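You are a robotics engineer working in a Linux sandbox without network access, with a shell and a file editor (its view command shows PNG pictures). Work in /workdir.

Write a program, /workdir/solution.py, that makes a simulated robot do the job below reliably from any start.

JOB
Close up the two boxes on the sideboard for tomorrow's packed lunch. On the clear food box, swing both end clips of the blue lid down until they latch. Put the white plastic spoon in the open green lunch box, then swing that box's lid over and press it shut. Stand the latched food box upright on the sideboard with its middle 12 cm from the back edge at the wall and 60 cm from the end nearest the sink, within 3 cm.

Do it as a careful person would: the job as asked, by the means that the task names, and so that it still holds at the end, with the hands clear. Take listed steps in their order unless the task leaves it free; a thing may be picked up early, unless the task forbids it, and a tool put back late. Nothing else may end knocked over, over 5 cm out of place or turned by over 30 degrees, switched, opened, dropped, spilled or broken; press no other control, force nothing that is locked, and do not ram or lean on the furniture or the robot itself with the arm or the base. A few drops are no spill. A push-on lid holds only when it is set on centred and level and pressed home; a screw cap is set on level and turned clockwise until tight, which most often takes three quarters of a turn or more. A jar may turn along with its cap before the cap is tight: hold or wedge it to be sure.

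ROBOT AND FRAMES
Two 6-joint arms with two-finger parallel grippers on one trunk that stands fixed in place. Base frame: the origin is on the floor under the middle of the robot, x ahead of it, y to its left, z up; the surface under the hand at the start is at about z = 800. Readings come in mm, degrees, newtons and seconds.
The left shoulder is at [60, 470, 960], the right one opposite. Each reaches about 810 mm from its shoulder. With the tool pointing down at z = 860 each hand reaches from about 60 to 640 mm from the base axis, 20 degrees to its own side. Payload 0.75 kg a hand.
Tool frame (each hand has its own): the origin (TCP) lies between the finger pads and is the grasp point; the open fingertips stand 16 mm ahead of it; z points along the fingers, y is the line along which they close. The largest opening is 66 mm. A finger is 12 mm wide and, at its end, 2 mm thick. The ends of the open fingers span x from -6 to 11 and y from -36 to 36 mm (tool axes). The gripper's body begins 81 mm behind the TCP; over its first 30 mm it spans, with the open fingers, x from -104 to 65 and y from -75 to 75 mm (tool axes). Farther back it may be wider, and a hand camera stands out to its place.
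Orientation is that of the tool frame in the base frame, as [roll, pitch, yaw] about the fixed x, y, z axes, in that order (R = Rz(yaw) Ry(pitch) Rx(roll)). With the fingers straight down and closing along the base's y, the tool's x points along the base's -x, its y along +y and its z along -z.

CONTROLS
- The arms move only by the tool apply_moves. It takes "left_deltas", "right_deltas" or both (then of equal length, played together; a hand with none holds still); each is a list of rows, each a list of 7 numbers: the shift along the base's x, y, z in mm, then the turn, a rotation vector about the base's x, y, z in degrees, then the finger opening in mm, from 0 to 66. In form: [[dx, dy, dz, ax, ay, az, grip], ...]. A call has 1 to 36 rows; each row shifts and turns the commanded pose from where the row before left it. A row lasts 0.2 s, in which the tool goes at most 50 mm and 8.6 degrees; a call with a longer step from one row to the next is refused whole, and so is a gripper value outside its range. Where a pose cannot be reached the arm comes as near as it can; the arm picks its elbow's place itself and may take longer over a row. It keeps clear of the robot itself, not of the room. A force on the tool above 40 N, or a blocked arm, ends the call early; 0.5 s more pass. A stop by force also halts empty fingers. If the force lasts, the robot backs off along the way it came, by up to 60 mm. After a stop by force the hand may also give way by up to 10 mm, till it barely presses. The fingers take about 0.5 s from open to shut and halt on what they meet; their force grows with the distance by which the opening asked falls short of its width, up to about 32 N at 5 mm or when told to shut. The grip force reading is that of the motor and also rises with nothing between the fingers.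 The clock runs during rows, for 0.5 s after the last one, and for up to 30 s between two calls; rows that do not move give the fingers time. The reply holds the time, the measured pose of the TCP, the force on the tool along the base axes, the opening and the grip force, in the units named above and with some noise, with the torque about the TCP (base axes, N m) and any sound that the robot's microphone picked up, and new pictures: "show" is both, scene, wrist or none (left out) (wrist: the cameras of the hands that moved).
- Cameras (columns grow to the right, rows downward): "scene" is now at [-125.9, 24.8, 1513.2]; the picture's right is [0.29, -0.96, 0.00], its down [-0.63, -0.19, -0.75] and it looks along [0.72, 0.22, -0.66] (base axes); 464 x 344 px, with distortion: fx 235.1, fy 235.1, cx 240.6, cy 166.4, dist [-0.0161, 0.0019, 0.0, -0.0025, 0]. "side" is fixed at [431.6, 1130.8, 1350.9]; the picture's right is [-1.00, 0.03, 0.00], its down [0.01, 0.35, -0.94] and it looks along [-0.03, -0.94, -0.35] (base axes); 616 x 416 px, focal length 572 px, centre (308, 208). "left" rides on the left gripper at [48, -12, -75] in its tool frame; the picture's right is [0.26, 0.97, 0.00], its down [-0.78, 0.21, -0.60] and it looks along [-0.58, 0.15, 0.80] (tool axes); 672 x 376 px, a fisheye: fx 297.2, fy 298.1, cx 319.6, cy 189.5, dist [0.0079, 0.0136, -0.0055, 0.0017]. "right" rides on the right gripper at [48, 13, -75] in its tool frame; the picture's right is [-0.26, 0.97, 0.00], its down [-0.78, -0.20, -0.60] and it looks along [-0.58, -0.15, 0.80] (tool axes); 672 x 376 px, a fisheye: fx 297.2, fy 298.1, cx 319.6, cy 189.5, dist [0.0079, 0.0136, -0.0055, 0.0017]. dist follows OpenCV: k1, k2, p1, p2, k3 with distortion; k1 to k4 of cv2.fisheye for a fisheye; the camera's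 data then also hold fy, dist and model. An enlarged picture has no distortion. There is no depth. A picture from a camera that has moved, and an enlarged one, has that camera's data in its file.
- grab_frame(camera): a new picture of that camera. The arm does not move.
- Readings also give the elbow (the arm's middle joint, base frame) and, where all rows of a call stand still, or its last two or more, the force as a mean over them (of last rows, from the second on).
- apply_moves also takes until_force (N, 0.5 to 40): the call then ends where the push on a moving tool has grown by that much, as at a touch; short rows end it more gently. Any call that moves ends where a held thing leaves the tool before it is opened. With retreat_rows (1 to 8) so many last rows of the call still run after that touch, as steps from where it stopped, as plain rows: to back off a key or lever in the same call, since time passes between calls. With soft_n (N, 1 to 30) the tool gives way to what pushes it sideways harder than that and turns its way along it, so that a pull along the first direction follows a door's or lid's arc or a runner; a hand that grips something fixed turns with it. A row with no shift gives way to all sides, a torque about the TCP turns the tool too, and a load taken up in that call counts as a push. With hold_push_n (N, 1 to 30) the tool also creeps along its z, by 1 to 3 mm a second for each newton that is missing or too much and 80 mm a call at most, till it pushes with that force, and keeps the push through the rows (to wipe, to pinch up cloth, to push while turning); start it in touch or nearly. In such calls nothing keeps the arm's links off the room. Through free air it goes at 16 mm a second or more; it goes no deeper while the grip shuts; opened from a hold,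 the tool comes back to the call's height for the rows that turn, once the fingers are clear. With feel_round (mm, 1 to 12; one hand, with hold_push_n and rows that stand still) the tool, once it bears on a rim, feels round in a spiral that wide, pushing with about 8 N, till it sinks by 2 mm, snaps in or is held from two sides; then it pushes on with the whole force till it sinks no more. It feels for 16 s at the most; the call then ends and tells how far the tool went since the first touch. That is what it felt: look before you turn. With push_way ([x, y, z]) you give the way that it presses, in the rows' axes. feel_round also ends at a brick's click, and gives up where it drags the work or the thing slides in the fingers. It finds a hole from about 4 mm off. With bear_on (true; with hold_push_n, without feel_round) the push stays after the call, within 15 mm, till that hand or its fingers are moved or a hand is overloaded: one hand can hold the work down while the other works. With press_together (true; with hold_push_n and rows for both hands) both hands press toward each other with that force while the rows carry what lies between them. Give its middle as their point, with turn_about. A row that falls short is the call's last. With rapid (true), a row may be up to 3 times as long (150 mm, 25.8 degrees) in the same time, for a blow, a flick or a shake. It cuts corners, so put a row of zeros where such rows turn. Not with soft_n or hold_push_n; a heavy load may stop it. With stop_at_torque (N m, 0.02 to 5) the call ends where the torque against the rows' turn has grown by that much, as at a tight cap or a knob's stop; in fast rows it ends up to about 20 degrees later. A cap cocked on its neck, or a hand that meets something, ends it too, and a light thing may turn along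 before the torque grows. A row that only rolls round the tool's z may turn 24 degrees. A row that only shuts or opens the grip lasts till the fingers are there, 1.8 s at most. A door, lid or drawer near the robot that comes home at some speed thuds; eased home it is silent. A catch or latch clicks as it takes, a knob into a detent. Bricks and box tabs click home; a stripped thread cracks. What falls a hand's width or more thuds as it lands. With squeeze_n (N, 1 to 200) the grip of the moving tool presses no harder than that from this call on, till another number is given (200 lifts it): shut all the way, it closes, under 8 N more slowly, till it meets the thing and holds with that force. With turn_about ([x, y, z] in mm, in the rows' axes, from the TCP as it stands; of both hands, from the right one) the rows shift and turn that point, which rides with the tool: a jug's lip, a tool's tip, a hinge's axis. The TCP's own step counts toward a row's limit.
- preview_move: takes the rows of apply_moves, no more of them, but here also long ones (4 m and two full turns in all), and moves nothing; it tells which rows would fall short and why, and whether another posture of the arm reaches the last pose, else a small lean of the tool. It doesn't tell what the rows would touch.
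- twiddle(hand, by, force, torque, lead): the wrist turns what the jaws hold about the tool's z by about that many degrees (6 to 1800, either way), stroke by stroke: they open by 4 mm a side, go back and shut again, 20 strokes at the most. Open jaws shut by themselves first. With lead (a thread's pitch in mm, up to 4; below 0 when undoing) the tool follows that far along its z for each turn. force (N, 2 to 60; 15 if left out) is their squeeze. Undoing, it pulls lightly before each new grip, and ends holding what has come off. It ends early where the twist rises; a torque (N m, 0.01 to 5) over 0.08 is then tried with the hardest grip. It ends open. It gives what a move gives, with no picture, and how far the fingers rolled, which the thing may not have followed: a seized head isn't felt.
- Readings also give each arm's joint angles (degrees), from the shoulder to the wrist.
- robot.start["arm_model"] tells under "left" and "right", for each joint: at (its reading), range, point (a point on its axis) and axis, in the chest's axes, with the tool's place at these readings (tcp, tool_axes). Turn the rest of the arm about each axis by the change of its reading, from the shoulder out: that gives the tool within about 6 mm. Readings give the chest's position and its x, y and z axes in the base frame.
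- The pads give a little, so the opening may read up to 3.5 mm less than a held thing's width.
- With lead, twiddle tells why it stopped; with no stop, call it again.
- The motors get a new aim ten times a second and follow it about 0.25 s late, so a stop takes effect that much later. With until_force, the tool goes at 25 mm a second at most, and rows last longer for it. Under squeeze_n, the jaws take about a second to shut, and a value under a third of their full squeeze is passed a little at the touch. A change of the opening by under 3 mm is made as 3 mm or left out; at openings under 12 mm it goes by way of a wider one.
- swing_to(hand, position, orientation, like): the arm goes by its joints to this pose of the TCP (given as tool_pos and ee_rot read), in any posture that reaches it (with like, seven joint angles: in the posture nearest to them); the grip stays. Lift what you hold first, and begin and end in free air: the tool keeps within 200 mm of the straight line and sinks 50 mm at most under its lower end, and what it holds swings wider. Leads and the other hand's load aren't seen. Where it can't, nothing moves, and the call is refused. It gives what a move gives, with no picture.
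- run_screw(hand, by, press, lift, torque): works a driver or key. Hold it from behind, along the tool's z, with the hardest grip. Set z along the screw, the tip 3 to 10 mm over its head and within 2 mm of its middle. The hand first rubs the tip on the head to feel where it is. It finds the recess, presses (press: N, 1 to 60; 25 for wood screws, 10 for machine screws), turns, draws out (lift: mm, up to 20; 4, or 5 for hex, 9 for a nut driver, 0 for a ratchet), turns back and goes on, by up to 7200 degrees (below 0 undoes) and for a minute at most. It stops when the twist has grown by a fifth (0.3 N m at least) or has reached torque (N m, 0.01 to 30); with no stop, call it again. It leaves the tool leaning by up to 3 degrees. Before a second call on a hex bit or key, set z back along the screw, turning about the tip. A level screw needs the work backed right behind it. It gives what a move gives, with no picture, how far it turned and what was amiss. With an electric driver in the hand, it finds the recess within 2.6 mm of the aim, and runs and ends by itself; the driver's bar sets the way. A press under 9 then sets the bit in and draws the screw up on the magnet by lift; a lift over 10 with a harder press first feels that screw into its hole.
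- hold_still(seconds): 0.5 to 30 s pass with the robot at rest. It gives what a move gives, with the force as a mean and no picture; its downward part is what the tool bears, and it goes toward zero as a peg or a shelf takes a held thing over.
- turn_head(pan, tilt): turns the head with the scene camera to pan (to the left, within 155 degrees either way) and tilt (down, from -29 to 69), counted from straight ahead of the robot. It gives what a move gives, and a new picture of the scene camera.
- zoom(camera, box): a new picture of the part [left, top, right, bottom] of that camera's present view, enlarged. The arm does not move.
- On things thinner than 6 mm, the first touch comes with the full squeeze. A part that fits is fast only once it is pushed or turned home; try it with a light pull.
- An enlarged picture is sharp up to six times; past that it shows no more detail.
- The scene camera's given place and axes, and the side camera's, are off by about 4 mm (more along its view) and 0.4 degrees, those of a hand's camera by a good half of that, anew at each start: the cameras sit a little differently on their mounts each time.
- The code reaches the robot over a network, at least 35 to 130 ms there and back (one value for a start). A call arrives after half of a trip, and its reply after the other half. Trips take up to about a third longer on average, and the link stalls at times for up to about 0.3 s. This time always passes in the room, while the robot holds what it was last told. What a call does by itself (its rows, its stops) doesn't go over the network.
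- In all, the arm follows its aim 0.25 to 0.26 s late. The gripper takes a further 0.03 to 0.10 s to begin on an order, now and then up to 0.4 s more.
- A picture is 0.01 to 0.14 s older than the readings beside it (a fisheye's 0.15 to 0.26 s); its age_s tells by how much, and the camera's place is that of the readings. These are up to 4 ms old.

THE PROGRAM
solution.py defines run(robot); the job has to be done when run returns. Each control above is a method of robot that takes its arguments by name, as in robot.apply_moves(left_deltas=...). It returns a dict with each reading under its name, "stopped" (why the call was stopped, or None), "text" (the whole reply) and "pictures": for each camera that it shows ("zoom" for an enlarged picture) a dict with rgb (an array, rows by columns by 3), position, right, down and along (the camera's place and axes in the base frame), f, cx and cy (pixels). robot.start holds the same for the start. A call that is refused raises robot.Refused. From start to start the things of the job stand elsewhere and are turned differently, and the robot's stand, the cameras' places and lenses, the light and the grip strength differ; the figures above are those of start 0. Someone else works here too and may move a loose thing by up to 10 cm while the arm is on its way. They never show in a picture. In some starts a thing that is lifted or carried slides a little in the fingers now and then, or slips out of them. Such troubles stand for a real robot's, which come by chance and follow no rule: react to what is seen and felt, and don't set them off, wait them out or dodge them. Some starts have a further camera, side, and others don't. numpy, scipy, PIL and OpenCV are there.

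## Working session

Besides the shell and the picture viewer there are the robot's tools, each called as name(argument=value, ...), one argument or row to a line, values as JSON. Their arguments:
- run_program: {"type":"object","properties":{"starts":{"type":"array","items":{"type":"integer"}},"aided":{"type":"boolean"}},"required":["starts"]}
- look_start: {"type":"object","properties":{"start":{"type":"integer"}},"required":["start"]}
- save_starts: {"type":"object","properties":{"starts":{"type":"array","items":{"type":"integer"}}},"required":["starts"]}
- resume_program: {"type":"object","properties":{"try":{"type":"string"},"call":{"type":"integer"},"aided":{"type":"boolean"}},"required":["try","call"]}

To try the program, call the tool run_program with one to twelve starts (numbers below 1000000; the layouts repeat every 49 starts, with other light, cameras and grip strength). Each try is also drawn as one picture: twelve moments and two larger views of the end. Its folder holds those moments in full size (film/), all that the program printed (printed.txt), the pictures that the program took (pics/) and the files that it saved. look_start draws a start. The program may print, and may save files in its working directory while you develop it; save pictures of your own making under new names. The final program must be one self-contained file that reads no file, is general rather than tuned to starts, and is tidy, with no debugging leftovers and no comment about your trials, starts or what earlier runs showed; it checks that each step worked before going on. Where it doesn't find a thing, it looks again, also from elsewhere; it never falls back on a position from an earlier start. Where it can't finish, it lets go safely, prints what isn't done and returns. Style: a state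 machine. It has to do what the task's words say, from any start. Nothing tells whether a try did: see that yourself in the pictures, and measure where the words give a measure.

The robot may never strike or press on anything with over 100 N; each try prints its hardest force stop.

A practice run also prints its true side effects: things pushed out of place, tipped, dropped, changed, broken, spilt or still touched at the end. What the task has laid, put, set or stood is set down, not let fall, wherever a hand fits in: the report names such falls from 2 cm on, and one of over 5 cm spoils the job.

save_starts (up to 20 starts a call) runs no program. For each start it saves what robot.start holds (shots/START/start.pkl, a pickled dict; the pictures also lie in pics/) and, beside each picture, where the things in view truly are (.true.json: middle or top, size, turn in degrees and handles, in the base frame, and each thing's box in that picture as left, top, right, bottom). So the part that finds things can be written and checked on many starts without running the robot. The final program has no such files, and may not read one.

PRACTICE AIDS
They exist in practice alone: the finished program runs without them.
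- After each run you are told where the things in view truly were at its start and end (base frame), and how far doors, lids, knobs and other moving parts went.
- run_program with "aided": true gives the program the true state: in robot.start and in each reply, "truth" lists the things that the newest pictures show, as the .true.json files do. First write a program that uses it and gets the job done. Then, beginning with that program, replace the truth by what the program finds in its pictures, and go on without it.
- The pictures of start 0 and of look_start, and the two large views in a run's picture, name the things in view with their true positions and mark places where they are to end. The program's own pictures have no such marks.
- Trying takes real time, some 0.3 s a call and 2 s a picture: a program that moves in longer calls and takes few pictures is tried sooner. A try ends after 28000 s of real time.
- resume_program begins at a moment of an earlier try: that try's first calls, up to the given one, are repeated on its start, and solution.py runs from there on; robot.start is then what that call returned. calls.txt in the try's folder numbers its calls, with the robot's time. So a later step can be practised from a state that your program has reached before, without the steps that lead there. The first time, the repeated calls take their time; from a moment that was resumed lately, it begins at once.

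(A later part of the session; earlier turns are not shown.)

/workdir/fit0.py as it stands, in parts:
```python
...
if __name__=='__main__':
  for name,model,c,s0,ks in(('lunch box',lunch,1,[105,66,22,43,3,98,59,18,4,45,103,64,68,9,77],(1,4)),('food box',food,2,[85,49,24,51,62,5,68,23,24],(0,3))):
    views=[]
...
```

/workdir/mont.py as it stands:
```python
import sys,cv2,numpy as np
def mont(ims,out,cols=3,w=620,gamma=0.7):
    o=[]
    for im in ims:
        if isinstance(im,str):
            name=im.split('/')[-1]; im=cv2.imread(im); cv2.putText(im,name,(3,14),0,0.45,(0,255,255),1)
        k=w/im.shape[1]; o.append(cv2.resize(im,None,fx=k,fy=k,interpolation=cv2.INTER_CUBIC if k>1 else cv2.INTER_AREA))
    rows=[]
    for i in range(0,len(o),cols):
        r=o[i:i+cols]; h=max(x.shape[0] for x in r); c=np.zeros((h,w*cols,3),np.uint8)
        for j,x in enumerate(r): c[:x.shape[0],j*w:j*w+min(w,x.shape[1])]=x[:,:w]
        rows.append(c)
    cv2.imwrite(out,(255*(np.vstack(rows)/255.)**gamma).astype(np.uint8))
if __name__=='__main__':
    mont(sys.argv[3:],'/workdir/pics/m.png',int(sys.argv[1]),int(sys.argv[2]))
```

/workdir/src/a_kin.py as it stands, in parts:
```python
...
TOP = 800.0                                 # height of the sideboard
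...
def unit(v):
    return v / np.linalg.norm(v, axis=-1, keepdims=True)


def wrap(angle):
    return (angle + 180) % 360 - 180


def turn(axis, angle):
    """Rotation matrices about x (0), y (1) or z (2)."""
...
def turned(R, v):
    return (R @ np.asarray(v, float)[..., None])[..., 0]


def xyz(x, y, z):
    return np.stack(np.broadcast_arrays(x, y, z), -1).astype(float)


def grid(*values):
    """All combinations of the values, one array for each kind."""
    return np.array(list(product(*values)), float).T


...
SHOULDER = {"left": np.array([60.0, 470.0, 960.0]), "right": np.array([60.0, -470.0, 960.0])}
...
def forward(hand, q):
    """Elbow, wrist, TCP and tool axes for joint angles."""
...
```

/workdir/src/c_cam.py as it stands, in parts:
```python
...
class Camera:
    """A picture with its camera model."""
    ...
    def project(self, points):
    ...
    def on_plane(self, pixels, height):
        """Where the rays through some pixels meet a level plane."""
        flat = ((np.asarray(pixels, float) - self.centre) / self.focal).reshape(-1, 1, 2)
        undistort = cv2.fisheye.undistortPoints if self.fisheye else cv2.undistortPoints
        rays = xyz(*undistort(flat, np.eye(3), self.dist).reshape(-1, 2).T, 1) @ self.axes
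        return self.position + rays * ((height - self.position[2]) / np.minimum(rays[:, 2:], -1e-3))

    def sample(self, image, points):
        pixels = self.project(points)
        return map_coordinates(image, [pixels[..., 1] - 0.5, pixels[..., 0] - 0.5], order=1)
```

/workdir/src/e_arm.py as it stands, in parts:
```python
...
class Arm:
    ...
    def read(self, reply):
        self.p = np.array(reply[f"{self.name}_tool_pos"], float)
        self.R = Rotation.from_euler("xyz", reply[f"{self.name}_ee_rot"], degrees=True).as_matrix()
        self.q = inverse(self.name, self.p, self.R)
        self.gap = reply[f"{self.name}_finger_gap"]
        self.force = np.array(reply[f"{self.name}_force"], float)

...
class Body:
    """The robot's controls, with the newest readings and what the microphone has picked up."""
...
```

View /workdir/pics/m.png

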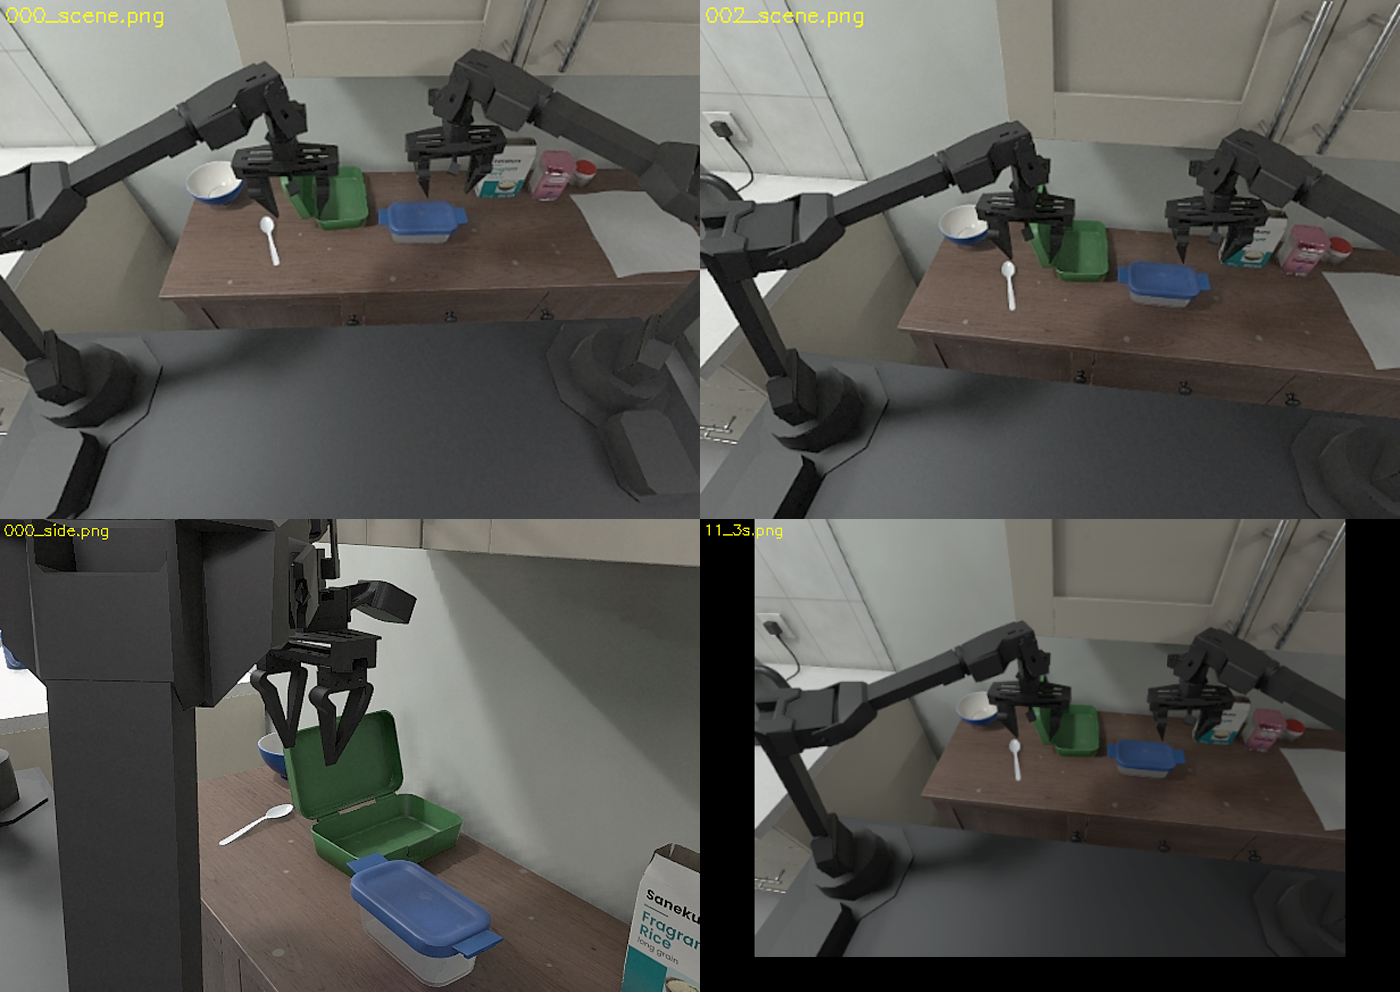

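```bash
cd /workdir; cat > src/b_shapes.py <<'EOF'

# ---------------------------------------------------------------- shapes

def block(xs, ys, zs):
    return grid(xs, ys, zs).T


def ring(half_x, half_y, radius, z):
    """Points round a level rectangle with rounded corners."""
    a = np.radians(np.concatenate([np.linspace(0, 90, 6) + k for k in (0, 90, 180, 270)]))
    sx, sy = np.repeat([1, -1, -1, 1], 6), np.repeat([1, 1, -1, -1], 6)
    return xyz(sx * (half_x - radius) + radius * np.cos(a), sy * (half_y - radius) + radius * np.sin(a), z)


def slab_distance(points, half_x, half_y, radius, low, high):
    """Signed distance to an upright box with rounded corners."""
    flat = np.abs(points[..., :2]) - [half_x - radius, half_y - radius]
    side = np.linalg.norm(np.maximum(flat, 0), axis=-1) + np.minimum(flat.max(-1), 0) - radius
    level = np.maximum(low - points[..., 2], points[..., 2] - high)
    return np.hypot(np.maximum(side, 0), np.maximum(level, 0)) + np.minimum(np.maximum(side, level), 0)


def hand_parts(gap):
    """Convex parts of a gripper in its tool frame: fingers and their slides first, then the body."""
    finger = np.vstack([block((-3, 9), (0, 2.5), (16,)), block((-18, 26), (0, 22), (-42, -62))]) + [0, gap / 2, 0]
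    slide = block((-16, 24), (-10, 22), (-84, -60)) + [0, gap / 2, 0]
    return [finger, finger * [1, -1, 1], slide, slide * [1, -1, 1],
            block((-22, 32), (-75, 75), (-108, -81)), block((-108, -56), (-23, 23), (-140, -82)),
            block((36, 65), (-22, 22), (-98, -72)), block((-30, 30), (-30, 30), (-200, -108))]


def hand_points(gap):
    """Points over the gripper's surface; each part is a frustum on four lower and four upper corners."""
    points = []
    for part in hand_parts(gap):
        corners = part[np.lexsort((part[:, 1], part[:, 0], part[:, 2]))].reshape(2, 2, 2, 3)
        counts = np.ceil(np.ptp(part, axis=0)[[2, 0, 1]] / (11 if part[:, 2].max() > 0 else 24)).astype(int)
        t = grid(*(np.linspace(0, 1, n + 1) for n in counts)).T
        t = t[((t == 0) | (t == 1)).any(1)]
        weights = np.stack([1 - t, t], -1)
        points.append(np.einsum("ni,nj,nk,ijkd->nd", weights[:, 0], weights[:, 1], weights[:, 2], corners))
    return np.vstack(points)


def arm_parts(arm):
    """Convex parts of a whole arm as it stands, the fingers first."""
    elbow, wrist = forward(arm.name, arm.q)[:2]
    bulk = block((-42, 42), (-42, 42), (-42, 55))
    links = [np.vstack([a + bulk, b + bulk]) for a, b in ((wrist, elbow), (elbow, SHOULDER[arm.name]))]
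    return [part @ arm.R.T + arm.p for part in hand_parts(arm.gap)] + links


class Thing:
    """A thing on the sideboard; its state is x, y, yaw and the angles of its hinges."""

    def __init__(self, state):
        self.state = np.array(state, float)
        self.origin = np.array([*self.state[:2], TOP])
        self.yaw, self.angles = self.state[2], self.state[3:]
        self.R = turn(2, self.yaw)

    def world(self, points):
        return np.asarray(points, float) @ self.R.T + self.origin

    def local(self, points):
        return (points - self.origin) @ self.R

    def parts(self):
        return [self.world(part) for part in self.shape()]


class FoodBox(Thing):
    """Its x runs from clip to clip; the outline that is looked for is that of the blue lid."""

    name = "food box"
    guesses = [(yaw, a, a) for yaw in range(0, 180, 15) for a in (100, 0)]
    limits = (0, 100)
    HINGE, CLIP, LID_TOP = np.array([86.5, 0, 63]), 22.0, 68.0
    LID = np.vstack([ring(84.9, 49.6, 28, 51.8), ring(84.9, 49.6, 28, 64.2),
                     ring(82.5, 47.2, 25.6, 66.8), ring(76.9, 41.6, 20, 67.9)])

    def shape(self):
        clips = [block((-1, 1), (-25, 25), (-self.CLIP, 1)) @ turn(1, -a).T + self.HINGE for a in self.angles]
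        return [self.LID, clips[0] * [-1, 1, 1], clips[1]]

    def distance(self, points):
        local = self.local(points)
        reach = self.HINGE[0] + self.CLIP * np.sin(np.radians(min(self.angles.max(), 90)))
        return np.minimum(slab_distance(local, 85, 50, 28, 0, 68), slab_distance(local, reach, 25, 1, 50, 67))

    @staticmethod
    def mask(rgb):
        return colour_mask(rgb, 2)


class LunchBox(Thing):
    """Its x runs along the hinge, which lies on its +y side."""

    name = "lunch box"
    guesses = [(yaw, a) for yaw in range(0, 360, 15) for a in (105, 70, 0)]
    limits = (0, 105)
    HINGE, RIM, LID_TOP = np.array([0, 71.0, 44]), 44.0, 77.6
    TRAY = np.vstack([ring(104.5, 67.2, 20, 44), ring(96.3, 59.9, 20.9, 5), ring(93.3, 56.9, 17.9, 0)])
    LID = np.vstack([ring(104.5, 67.2, 20, 44.9), ring(101, 65, 20, 68.3),
                     ring(98.5, 62.5, 17.5, 74.8), ring(92.6, 56.6, 11.6, 77.6)])
    TAB = block((-27, 27), (-73.5, -67), (47, 53))

    def swung(self, points, angle):
        """Points of the shut lid, carried along to where it is open by an angle."""
        return turned(turn(0, -np.asarray(angle)), points - self.HINGE) + self.HINGE

    def shape(self):
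        return [self.TRAY, self.swung(self.LID, self.angles[0]), self.swung(self.TAB, self.angles[0])]

    def tray_distance(self, points):
        local = self.local(points)
        return np.maximum(slab_distance(local, 105, 68, 20, 0, self.RIM), -slab_distance(local, 97, 60, 20, -50, 500))

    def lid_distance(self, points, angle):
        local = (self.local(points) - self.HINGE) @ turn(0, -angle) + self.HINGE
        shell = np.maximum(slab_distance(local, 99, 62, 16, 49, 73) - 5, -slab_distance(local, 100, 63, 18, -500, 74))
        return np.minimum(shell, slab_distance(local + [0, 69, 0], 27, 5, 1, 44, 53))

    def distance(self, points):
        return np.minimum(self.tray_distance(points), self.lid_distance(points, self.angles[0]))

    @staticmethod
    def mask(rgb):
        return colour_mask(rgb, 1)


class Spoon(Thing):
    """Its x runs from the handle to the bowl."""

    name = "spoon"
    guesses = [(yaw,) for yaw in range(0, 360, 8)]
    limits = (0, 0)
    ROUND = np.radians(np.arange(0, 360, 20))
    BOWL = np.vstack([xyz(53 + 25.5 * np.cos(ROUND), 17 * np.sin(ROUND), 8), xyz(53, [-6, 6], 1)])
    HANDLE = np.vstack([block((-78,), (-3, 3), (1, 3)), block((-73,), (-6, 6), (1, 4)), block((-20,), (-4.5, 4.5), (7, 10))])
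    NECK = np.vstack([block((-20,), (-4.5, 4.5), (7, 10)), block((29,), (-3, 3), (7, 10))])

    def shape(self):
        return [self.BOWL, self.HANDLE, self.NECK]

    def distance(self, points):
        return slab_distance(self.local(points), 79, 14, 12, 0, 12)

    @staticmethod
    def mask(rgb):
        return white_mask(rgb)

EOF
cat > src/d_see.py <<'EOF'

def smooth(rgb):
    return cv2.GaussianBlur(rgb.astype(np.float32), (0, 0), 0.8)


def grown(mask, pixels):
    return cv2.dilate(mask.astype(np.uint8), np.ones((2 * pixels + 1,) * 2, np.uint8)) > 0


def colour_mask(rgb, channel):
    image = smooth(rgb)
    return (image[..., channel] - np.delete(image, channel, 2).max(2)) / (image[..., channel] + 8) > 0.2


def white_mask(rgb):
    """What is much whiter than its surroundings and not broad."""
    white = smooth(rgb).min(2)
    ground = cv2.medianBlur(white.astype(np.uint8), 2 * (rgb.shape[1] // 8) + 1).astype(np.float32)
    peak = cv2.dilate(white, np.ones((7, 7), np.uint8))
    return (white > 1.45 * ground + 12) & (white > 0.5 * (ground + peak))


def patches(mask, least):
    count, labels, stats, _ = cv2.connectedComponentsWithStats(mask.astype(np.uint8))
    return [labels == k for k in range(1, count) if stats[k, cv2.CC_STAT_AREA] >= least]


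def outline(parts, eye):
    """The edge of a union of convex parts seen from an eye, as weights on their stacked corners."""
    corners = np.vstack(parts)
    ahead = unit(corners.mean(0) - eye)
    side = unit(np.cross(ahead, [0.3, 0.2, 1]))
    seen = (corners - eye) @ np.array([side, np.cross(ahead, side), ahead]).T
    flat = (1000 * seen[:, :2] / np.maximum(seen[:, 2:], 1)).astype(np.float32)
    firsts = np.cumsum([0] + [len(part) for part in parts])
    hulls = [a + cv2.convexHull(flat[a:b], returnPoints=False).ravel() for a, b in zip(firsts, firsts[1:])]
    single, loops, bare = np.eye(len(corners)), [], []
    for hull in hulls:
        loops.append(np.vstack([np.linspace(single[i], single[j], int(np.linalg.norm(corners[i] - corners[j]) / 4) + 1,
                                            endpoint=False) for i, j in zip(hull, np.roll(hull, -1))]))
        at = loops[-1] @ corners - eye
        at = 1000 * at @ np.array([side, np.cross(ahead, side)]).T / np.maximum(at @ ahead, 1)[:, None]
        free = np.ones(len(at), bool)
        for other in hulls:
            if other is not hull and len(other) > 2:
                edges = unit(flat[np.roll(other, -1)] - flat[other] + 1e-6)
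                offsets = at[:, None] - flat[other]
                free &= (edges[:, 0] * offsets[..., 1] - edges[:, 1] * offsets[..., 0]).min(1) < -1.5
        bare.append(loops[-1][free])
    return np.vstack(bare)


def silhouette(parts, camera):
    image = np.zeros(camera.rgb.shape[:2], np.uint8)
    for part in parts:
        if camera.fisheye:
            part = np.linspace(part[:, None], part[None], 5).reshape(-1, 3)
        part = part[(part - camera.position) @ camera.axes[2] > 4]
        if len(part) > 2:
            hull = cv2.convexHull(np.round(8 * (camera.project(part) - 0.5)).astype(np.int32))
            cv2.fillConvexPoly(image, hull, 1, shift=3)
    return image > 0


class Sight:
    """A thing's colour mask in one picture, less what stands in front of it, for fitting an outline."""

    def __init__(self, camera, mask, blockers=()):
        self.camera = camera
        self.hidden = grown(silhouette(blockers, camera), 9)
        self.hidden[:3] = self.hidden[-3:] = self.hidden[:, :3] = self.hidden[:, -3:] = True
        if camera.fisheye:
            rows, columns = np.indices(mask.shape)
            self.hidden |= np.hypot(columns - camera.centre[0], rows - camera.centre[1]) > 1.06 * camera.focal[0]
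        self.mask = binary_fill_holes(mask)
        edge = self.mask & grown(~self.mask, 1) & ~self.hidden
        depth = cv2.distanceTransform((~edge).astype(np.uint8), cv2.DIST_L2, 5)
        self.distance = np.clip(np.where(self.mask, -depth, depth) - 0.5, -200, 200)

    def visible(self, points):
        return self.camera.sample((~self.hidden).astype(np.float32), points) > 0.99

    def match(self, parts):
        """Overlap of a model with the mask, from 0 to 1, and the share of the model that is in view."""
        model = silhouette(parts, self.camera)
        shown = model & ~self.hidden
        near = grown(model, int(0.12 * np.sqrt(model.sum())) + 2) & self.mask & ~self.hidden
        edge = outline(parts, self.camera.position) @ np.vstack(parts)
        return (shown & near).sum() / max((shown | near).sum(), 1), self.visible(edge).mean()

    def fit(self, model, start, spread):
        """The values near start, within about their spread, for which model(values) best fits the mask."""
        values = np.array(start, float)
        for scale in (12, 6, 3, 1.5, 1.5):
            parts = model(values)
            weights = outline(parts, self.camera.position)
            weights = weights[self.visible(weights @ np.vstack(parts))]

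            def misfit(trial):
                pixels = self.camera.project(weights @ np.vstack(model(trial))) - 0.5
                off = map_coordinates(self.distance, pixels.T[::-1], order=1, mode="nearest")
                return np.r_[np.sign(off) * scale * np.sqrt(np.log1p((off / scale) ** 2)), 3 * (trial - start) / spread]

            steps = np.diag(np.minimum(spread, 10) / 50)
            values = least_squares(misfit, values, max_nfev=10, xtol=1e-4, ftol=1e-3, jac=lambda at: np.array(
                [(misfit(at + d) - misfit(at - d)) / (2 * d.max()) for d in steps]).T).x
        return values


def fitted(thing, sight):
    kind = type(thing)
    spread = np.array([100, 100, 60] + [30] * len(thing.angles), float)
    state = sight.fit(lambda values: kind(values).parts(), thing.state, spread)
    return kind(np.r_[state[:3], np.clip(state[3:], *kind.limits)])


def search(kind, camera, blockers=()):
    """Poses in which a thing may lie in a picture, the likeliest first."""
    mask, found = kind.mask(camera.rgb), []
    sight = Sight(camera, mask, blockers)
    height = TOP + np.vstack(kind([0, 0, *kind.guesses[-1]]).shape())[:, 2].mean()
    for patch in patches(mask & ~sight.hidden, 25):
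        spots = camera.on_plane(np.argwhere(patch)[:, ::-1] + 0.5, height)
        middle, trials = spots.mean(0), []
        if not (150 < middle[0] < 950 and abs(middle[1]) < 750 and 90 < np.ptp(spots, axis=0).max() < 600):
            continue
        for guess in kind.guesses:
            thing = kind([*middle[:2], *guess])
            for _ in range(2):
                pixels = np.argwhere(silhouette(thing.parts(), camera) & ~sight.hidden)[:, ::-1] + 0.5
                if len(pixels):
                    thing = kind([*(thing.origin + middle - camera.on_plane(pixels, height).mean(0))[:2], *guess])
            model = silhouette(thing.parts(), camera) & ~sight.hidden
            trials.append(((model & patch).sum() / (model | patch).sum(), thing))
        trials.sort(key=lambda trial: -trial[0])
        found += [fitted(thing, sight) for overlap, thing in trials[:4] if overlap > 0.35]
    return sorted(found, key=lambda thing: -sight.match(thing.parts())[0])

EOF
cat > lib.py <<'EOF'
import glob,pickle,time,sys
for f in sorted(glob.glob('/workdir/src/[a-y]_*.py')): exec(compile(open(f).read(),f,'exec'))
from mont import mont
np.set_printoptions(suppress=True,precision=1,linewidth=200)
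def truth_of(r):
    return {t['name']:t for t in r.get('truth',[]) if not(t['name']=='lid' and t['size'][0]<100)}
def things_of(T):
    f,l,s=T['food box'],T['lunch box'],T['plastic spoon']
    return FoodBox([*f['centre'][:2],f['yaw'],T['left food box clip']['now'],T['right food box clip']['now']]),LunchBox([*l['centre'][:2],l['yaw'],T['lunch box lid']['now']]),Spoon([*s['centre'][:2],s['yaw']])
def drawn(C,parts,mask=None,k=1):
    im=C.rgb[:,:,::-1].copy()
    if mask is not None: im[mask&grown(~mask,1)]=(0,255,255)
    for u in C.project(outline(parts,C.position)@np.vstack(parts)): cv2.circle(im,(int(u[0]),int(u[1])),1,(0,0,255),-1)
    return im
EOF
cat > t4.py <<'EOF'
from lib import *
ims=[]
for d in sorted(glob.glob('runs/011_*')):
    L=pickle.load(open(d+'/log.pkl','rb')); T={}
    for _,r in L: T.update(truth_of(r))
    V=Camera(L[2][1]['pictures']['scene']); B=Body(type('R',(),{'start':L[2][1]})); bl=[p for a in B.arms.values() for p in arm_parts(a)]
    o=d[-2:]
    for k,t in enumerate(things_of(T)):
        t0=time.time(); c=search(type(t),V,bl); t1=time.time()
        if not c: o+=' NONE'; continue
        Z=Camera(L[4+k][1]['pictures']['zoom']); S=Sight(Z,t.mask(Z.rgb),bl); f=fitted(c[0],S)
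        e=f.state-t.state; e[2]=wrap(e[2]) if k else wrap(2*e[2])/2
        o+=' | %d %.2f %s %.2f %.1fs'%(len(c),Sight(V,t.mask(V.rgb),bl).match(c[0].parts())[0],e,S.match(f.parts())[0],t1-t0)
        if k==2: ims.append(drawn(Z,f.parts(),S.mask))
    print(o)
mont(ims,'pics/m.png',4,400)
EOF
python3 t4.py
```

```text
49 | 4 0.96 [-13.4   4.6   0.5  -3.6   0. ] 0.98 0.2s | 4 0.94 [-18.5   1.2   0.8  -7.5] 0.97 0.3s | 12 0.86 [-14.6   1.8   1. ] 0.91 0.5s
50 | 4 0.95 [-2.4 -1.8 -0.   0.  -3.5] 0.99 0.2s | 4 0.95 [-5.6 -3.2  0.7  0. ] 0.97 0.3s | 4 0.85 [-2.7 -1.8 -1.8] 0.90 0.3s
53 | 4 0.90 [ 2.4  0.9 -0.3  0.  -4.1] 0.99 0.2s | 4 0.93 [ 2.8  4.4 -0.  -0.1] 0.96 0.3s | 9 0.86 [0.7 4.3 0.4] 0.90 0.4s
56 | 4 0.96 [-4.4 -0.   0.3 -1.7 -2.9] 0.99 0.2s | 4 0.91 [ -6.1 -10.5  -7.6 -11.2] 0.93 0.3s | 12 0.83 [-6.1  0.4  0.6] 0.91 0.5s
57 | 4 0.97 [ 1.8 -0.7 -0.2 -0.5 -2.7] 0.99 0.2s | 4 0.85 [ 8.5 -0.4 -0.1  0. ] 0.91 0.3s | 10 0.85 [ 1.4  0.6 -0.9] 0.91 0.5s
59 | 4 0.94 [ 2.4  7.   0.5 -3.4  0. ] 0.98 0.2s | 4 0.94 [   0.2    5.2   -0.9 -105. ] 0.90 0.2s | 8 0.86 [ 0.8  5.6 -0.2] 0.93 0.4s
62 | 4 0.96 [ 3.7  1.4  0.4  0.  -4.3] 0.99 0.2s | 4 0.90 [0.7 7.1 1.8 0. ] 0.96 0.3s | 8 0.89 [ 0.   1.8 -1.4] 0.92 0.4s
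74 | 4 0.93 [-3.3 -8.7 -0.2  0.  -1.4] 0.99 0.2s | 4 0.87 [ -1.8 -11.9   1.1  -0.5] 0.93 0.3s | 12 0.84 [-2.8 -7.2  1.3] 0.92 0.4s
75 | 4 0.96 [-2.2 -1.8 -0.2  0.  -5.7] 0.99 0.2s | 4 0.94 [-4.2 -0.3  0.2  0. ] 0.97 0.3s | 8 0.89 [-5.2  0.2 -0.3] 0.91 0.4s
78 | 4 0.95 [ 4.7  4.  -0.4 -0.3 -0.6] 0.99 0.2s | 4 0.89 [ 8.3  3.5 -0.7 -0.1] 0.96 0.3s | 4 0.90 [5.9 5.3 0.9] 0.93 0.3s
85 | 4 0.96 [-6.7  1.4  0.7 -1.9  0. ] 0.98 0.2s | 4 0.91 [-12.9  -0.6   0.5  -3.2] 0.94 0.3s | 4 0.85 [-7.9  0.6  2. ] 0.93 0.3s
88 | 4 0.96 [-1.5  3.  -0.1 -2.6 -1.8] 0.98 0.2s | 4 0.91 [-2.7  2.2  0.1 -2.1] 0.95 0.3s | 8 0.90 [-0.3  2.  -0.1] 0.92 0.4s
```

View /workdir/pics/m.png

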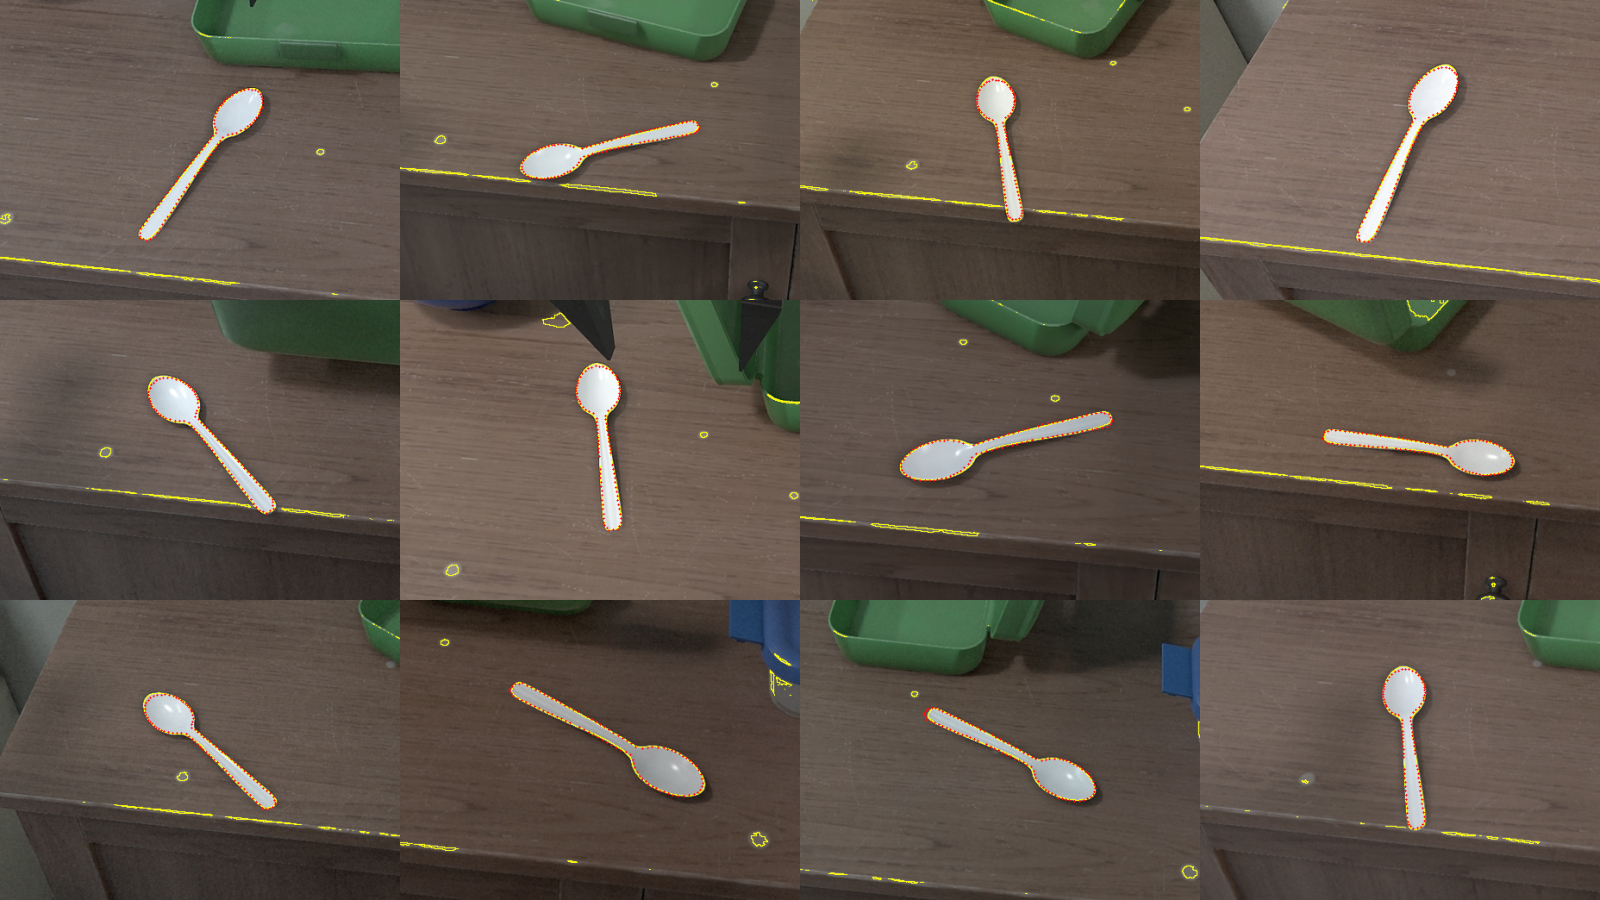

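```bash
cd /workdir; sed -i 's/if k==2: ims/if k==1: ims/' t4.py; python3 t4.py >/dev/null
```

```text
(no output)
```

View /workdir/pics/m.png

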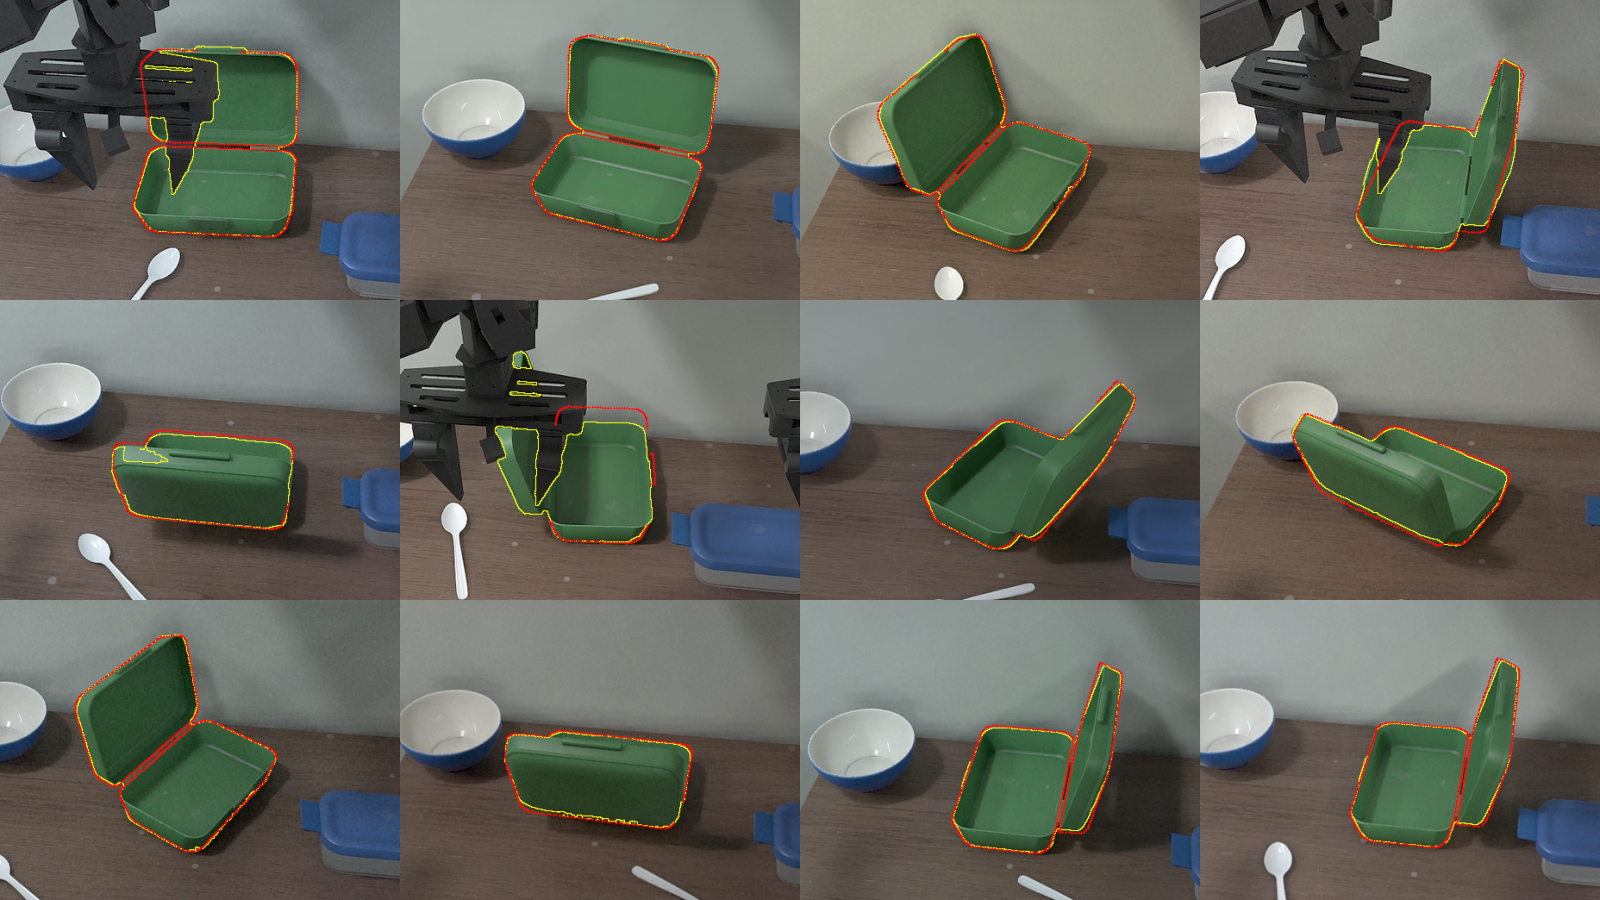

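```bash
cd /workdir; head -3 runs/011_start49/out.txt runs/011_start56/out.txt | cut -c1-200; sed -i 's/ + 8) > 0.2$/ + 8) > 0.15/' src/d_see.py
cat > t5.py <<'EOF'
from lib import *
def model(s,st):
    t=LunchBox(st)
    sh=lambda P,dy:P+[0,dy,0]
    tray=sh(np.vstack([ring(s[0],s[1],s[2],s[3]),ring(s[4],s[5],s[2],5),ring(s[4]-3,s[5]-3,s[2]-3,0)]),s[14])
    lid=sh(np.vstack([ring(s[6],s[7],s[2],s[8]),ring(s[9],s[10],s[2],s[11]),ring(s[9]-.3*s[12],s[10]-.3*s[12],s[2]-.3*s[12],.3*s[11]+.7*s[13]),ring(s[9]-s[12],s[10]-s[12],s[2]-s[12],s[13])]),s[15])
    return [t.world(tray),t.world(t.swung(lid,st[3])),t.world(t.swung(t.TAB,st[3]))]
views=[]
for d in sorted(glob.glob('runs/011_*')):
    if d[-2:] in('49','56','59'): continue
    L=pickle.load(open(d+'/log.pkl','rb')); T={}
    for _,r in L: T.update(truth_of(r))
    t=things_of(T)[1]; Z=Camera(L[5][1]['pictures']['zoom']); views.append((Sight(Z,t.mask(Z.rgb)),t.state))
for run in('009_start0','009_start2','009_start31'):
    L=pickle.load(open(f'runs/{run}/log.pkl','rb')); t=things_of(truth_of(L[0][1]))[1]
    Z=[Camera(r['pictures']['zoom']) for tg,r in L[1:] if tg[0]=='zoom']
    for k in(1,4): views.append((Sight(Z[k],t.mask(Z[k].rgb)),t.state))
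s0=np.array([104.5,67.2,20,44,96.3,59.9,104.5,67.2,44.9,101,65,68.3,8.4,77.6,0,0]); ns=len(s0); x=np.r_[s0,np.zeros(4*len(views))]
def P(x,k):
    e=x[ns+4*k:ns+4*k+4]; return [p+[0,0,e[3]] for p in model(x[:ns],views[k][1]+[*e[:3],0])]
for it in range(5):
    W=[outline(P(x,k),v[0].camera.position) for k,v in enumerate(views)]
    W=[w[v[0].visible(w@np.vstack(P(x,k)))] for k,(w,v) in enumerate(zip(W,views))]
    sc=[8,3,1.5,1,1][it]
    def f(x):
        o=np.concatenate([v[0].camera.sample(v[0].distance,W[k]@np.vstack(P(x,k))) for k,v in enumerate(views)])
        return np.r_[np.sign(o)*sc*np.sqrt(np.log1p((o/sc)**2)),(x[:ns]-s0)*(.3 if it else 30),x[ns+3::4]*.5]
    r=least_squares(f,x,max_nfev=8); x=r.x
print(x[:ns],np.median(np.abs(r.fun))); print(x[ns:].reshape(-1,4).T)
mont([drawn(v[0].camera,P(x,k),v[0].mask) for k,v in enumerate(views)][:15:2]+[],'pics/m.png',4,400)
EOF
python3 t5.py
```

```text
==> runs/011_start49/out.txt <==
#1 t1 l18 [284,192,1112] F[-10,14,-11] g66 r18 [293,-157,1085] F[-10,-11,-10] g66 | F[450,-70,830] y90 t0 L[555,191,821] y-87 t0 S[382,255,806] y-20 t0 c100.0 c100.0 LL105.0
   ! the right forearm leant on something, up to 20 N
   ! stopped in row 4 (right hand): the arm was blocked; the commanded pose is now the measured one

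==> runs/011_start56/out.txt <==
#1 t1 l18 [306,175,1088] F[-11,12,-11] g66 r18 [308,-156,1091] F[-11,-14,-12] g66 | F[450,-70,830] y90 t0 L[559,163,821] y-179 t0 S[368,388,806] y-2 t0 c100.0 c100.0 LL105.0
   ! the right wrist leant on something, up to 17 N
   ! stopped in row 5 (right hand): the arm was blocked; the commanded pose is now the measured one
[105.2  68.1  20.8  42.7  98.2  62.4 105.6  67.4  44.8 100.4  65.3  70.6   8.4  77.6  -0.   -0. ] 0.6129448413848877
[[ -0.6   0.1   3.6  -0.3   0.   -3.    6.6 -10.1  -0.8   5.5   0.5  -0.7   5.1   1.2  -0.5]
 [ -2.2   3.5   0.1   3.4  -9.4   0.1   4.    0.3   1.7  -3.7  -0.4  -0.2  -0.1  -4.6  -0.1]
 [  0.1   0.4  -0.1   0.5  -0.2   0.5  -0.3   1.2   0.6   0.    0.1  -0.3   0.2   0.1   0.1]
 [ -2.6   3.6   0.6   0.9  -0.7  -0.1   1.1  -0.6  -0.4   0.8   9.1  -1.   -0.7  -0.1   3.2]]
```

View /workdir/pics/m.png

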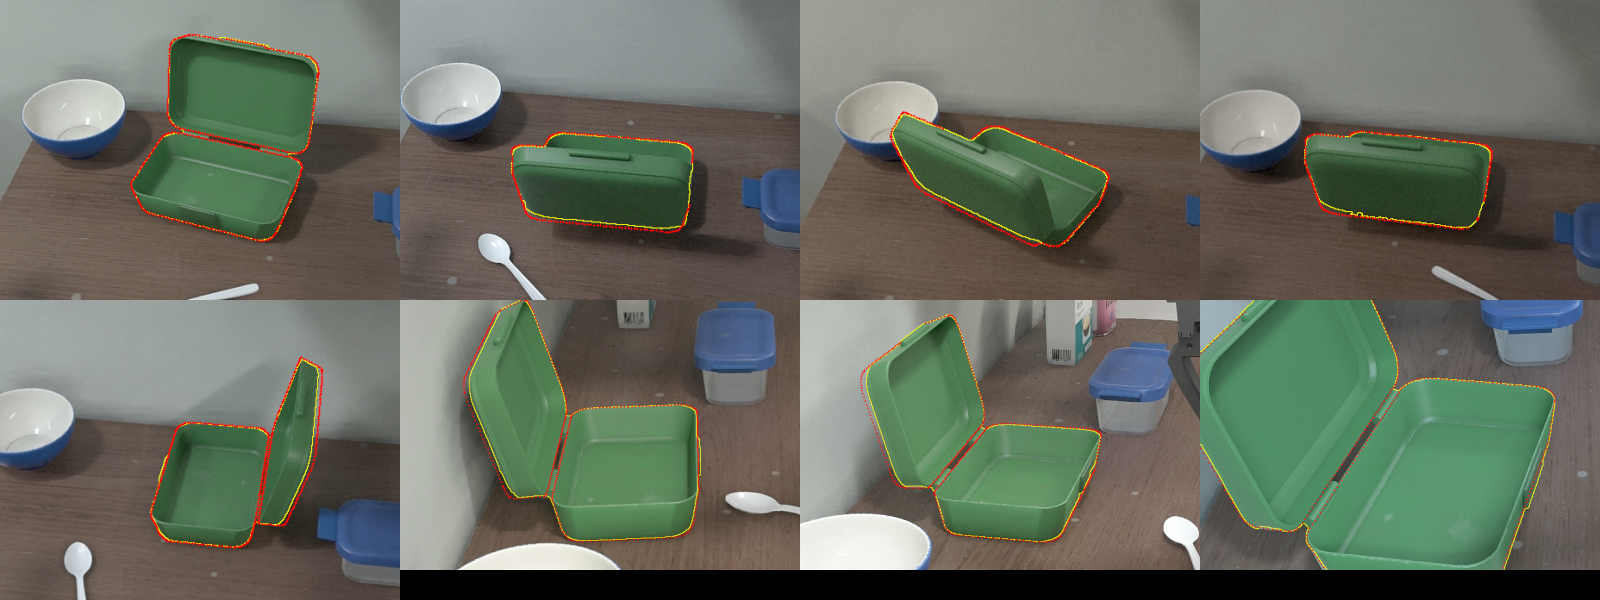

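```bash
cd /workdir; sed -i 's/depth = cv2.distanceTransform((~edge).astype(np.uint8), cv2.DIST_L2, 5)/depth = cv2.distanceTransform((~edge).astype(np.uint8), cv2.DIST_L2, 5).astype(float)/' src/d_see.py; python3 t5.py
```

```text
[105.3  68.8  22.8  42.8  98.5  62.7 105.6  68.3  41.9 101.5  65.6  66.2  17.2  70.7  -2.7   0.1] 0.4265935289378364
[[-0.4 -2.8  0.  -3.1 -1.8 -4.9  4.6 -5.1 -0.6  7.9  4.6  3.9 10.4  6.5  0.9]
 [-3.2  5.2 -0.3  1.2 -8.   2.4  3.9 -1.8 -0.8 -3.7 -4.1  0.  -6.  -4.8  4.1]
 [ 0.1  0.6 -0.1  0.3  0.4  0.5 -0.7  1.1  0.5  0.   0.  -0.3 -0.1  0.3  0.3]
 [-0.8  6.8  0.1  2.3 -2.7  3.  -0.1 -6.6 -0.9  1.   7.3 -3.  -3.8 -2.4  6.6]]
```

View /workdir/pics/m.png

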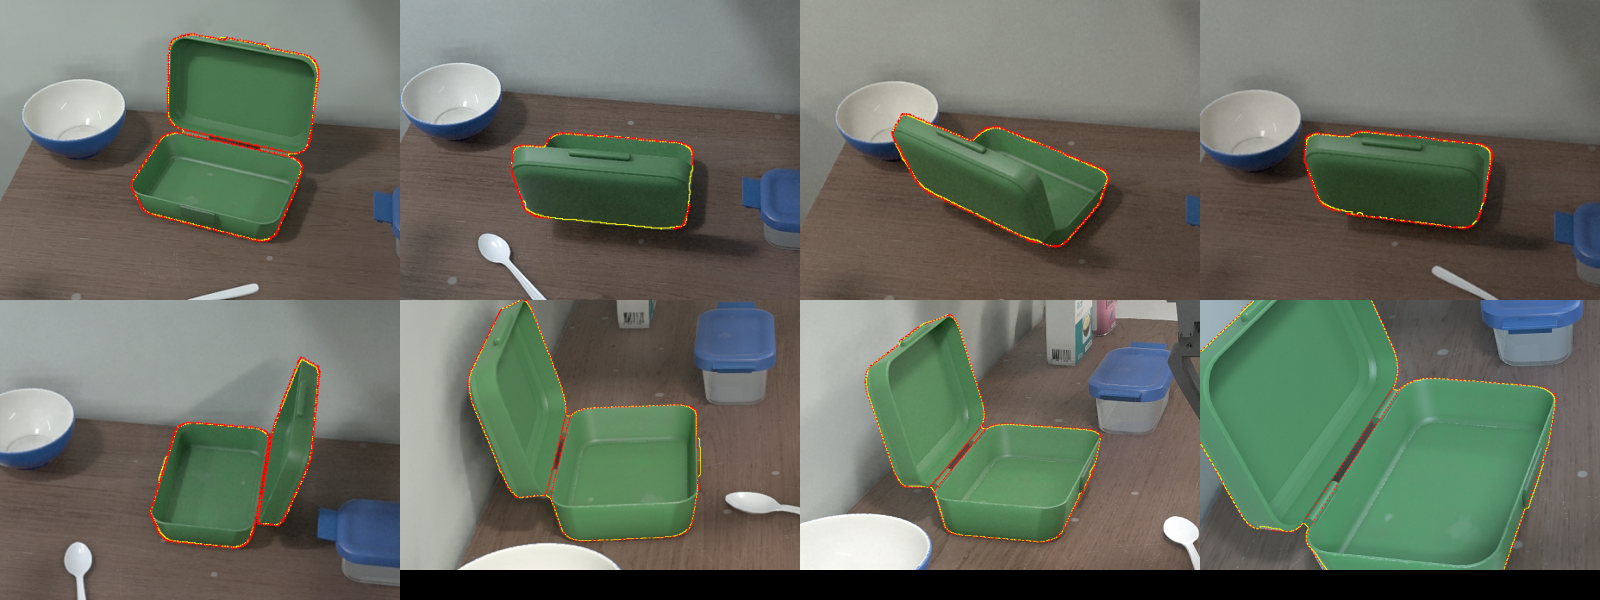

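```bash
cd /workdir; sed -i 's/\.min(1) < -1.5$/.min(1) < 0.3/' src/d_see.py
cat > t5.py <<'EOF'
from lib import *
def lunch(s,st):
    t=LunchBox(st)
    tray=np.vstack([ring(s[0],s[1],s[2],s[3]),ring(s[4],s[5],s[2],5),ring(s[4]-3,s[5]-3,s[2]-3,0)])
    lid=np.vstack([ring(s[6],s[7],s[2],s[8]),ring(s[9],s[10],s[2],s[11]),ring(s[9]-s[12],s[10]-s[12],s[2]-s[12],s[13])])
    t.HINGE=np.array([0,s[14],s[15]])
    return [t.world(tray),t.world(t.swung(lid,st[3])),t.world(t.swung(t.TAB,st[3])),t.world(block((-75,75),(64,77),(40,47)))]
def food(s,st):
    t=FoodBox(st); lid=np.vstack([ring(s[0],s[1],s[2],s[3]),ring(s[0],s[1],s[2],s[4]),ring(s[0]-s[5],s[1]-s[5],s[2]-s[5],68)])
    c=block((-1,1),(-s[6],s[6]),(-s[7],1))@turn(1,-s[8]).T+t.HINGE
    return [t.world(p) for p in(lid,c,c*[-1,1,1])]
def spoon(s,st):
    t=Spoon(st); R=t.ROUND
    bowl=np.vstack([xyz(s[0]+s[1]*np.cos(R),s[2]*np.sin(R),s[3]+s[4]*np.cos(R)),xyz(s[0],[-6,6],s[13])])
    mid=block((s[5],),(-s[6],s[6]),(s[7]-s[12],s[7]))
    h=np.vstack([block((-78.5,),(-3,3),(s[9]-s[12],s[9])),block((-73,),(-s[8],s[8]),(s[9]-s[12],s[9])),mid])
    n=np.vstack([mid,block((29,),(-s[10],s[10]),(s[11]-s[12],s[11]))])
    return [t.world(p) for p in(bowl,h,n)]
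for k0,model,s0 in((0,food,[84.9,49.6,28,51.8,64.2,8,25,22,100]),(1,lunch,[105,68,22,43,98,62,105,68,44,101,65,68,8,73,71,44]),(2,spoon,[53,25.5,17,8,0,-20,4.5,10,6,4,3,10,3,1])):
  views=[]
  for d in sorted(glob.glob('runs/011_*')):
    if d[-2:] in('49','56','59'): continue
    L=pickle.load(open(d+'/log.pkl','rb')); T={}
    for _,r in L: T.update(truth_of(r))
    t=things_of(T)[k0]; Z=Camera(L[4+k0][1]['pictures']['zoom']); views.append((Sight(Z,t.mask(Z.rgb)),t.state))
  for run in('009_start0','009_start2','009_start31'):
    L=pickle.load(open(f'runs/{run}/log.pkl','rb')); t=things_of(truth_of(L[0][1]))[k0]
    Z=[Camera(r['pictures']['zoom']) for tg,r in L[1:] if tg[0]=='zoom']
    for k in(k0,k0+3): views.append((Sight(Z[k],t.mask(Z[k].rgb)),t.state))
  s0=np.array(s0,float); ns=len(s0); x=np.r_[s0,np.zeros(4*len(views))]
  def P(x,k):
    e=x[ns+4*k:ns+4*k+4]; st=views[k][1].copy(); st[:3]+=e[:3]; return [p+[0,0,e[3]] for p in model(x[:ns],st)]
  for it in range(6):
    W=[outline(P(x,k),v[0].camera.position) for k,v in enumerate(views)]
    W=[w[v[0].visible(w@np.vstack(P(x,k)))] for k,(w,v) in enumerate(zip(W,views))]
    sc=[8,5,3,1.5,1,1][it]
    def f(x):
        o=np.concatenate([v[0].camera.sample(v[0].distance,W[k]@np.vstack(P(x,k))) for k,v in enumerate(views)])
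        return np.r_[np.sign(o)*sc*np.sqrt(np.log1p((o/sc)**2)),(x[:ns]-s0)*(.5 if it>1 else 30),x[ns+3::4]*.5]
    r=least_squares(f,x,max_nfev=8); x=r.x
  print(x[:ns],np.median(np.abs(r.fun)))
mont([drawn(v[0].camera,P(x,k),v[0].mask) for k,v in enumerate(views)][10::2],'pics/m.png',3,520)
EOF
python3 t5.py
```

```text
[ 84.3  48.9  27.6  50.6  65.7   2.9  25.7  22.5 100.3] 0.3595137518089033
[105.3  69.   24.2  42.7  98.7  62.9 105.5  68.9  42.4 101.9  65.8  66.2  10.   71.2  72.   43.1] 0.3285173020142831
[ 51.9  27.6  17.2   9.4   1.3 -19.7   4.7   8.    6.8   1.7   3.   11.7   2.1   0.9] 0.3812349562847159
```

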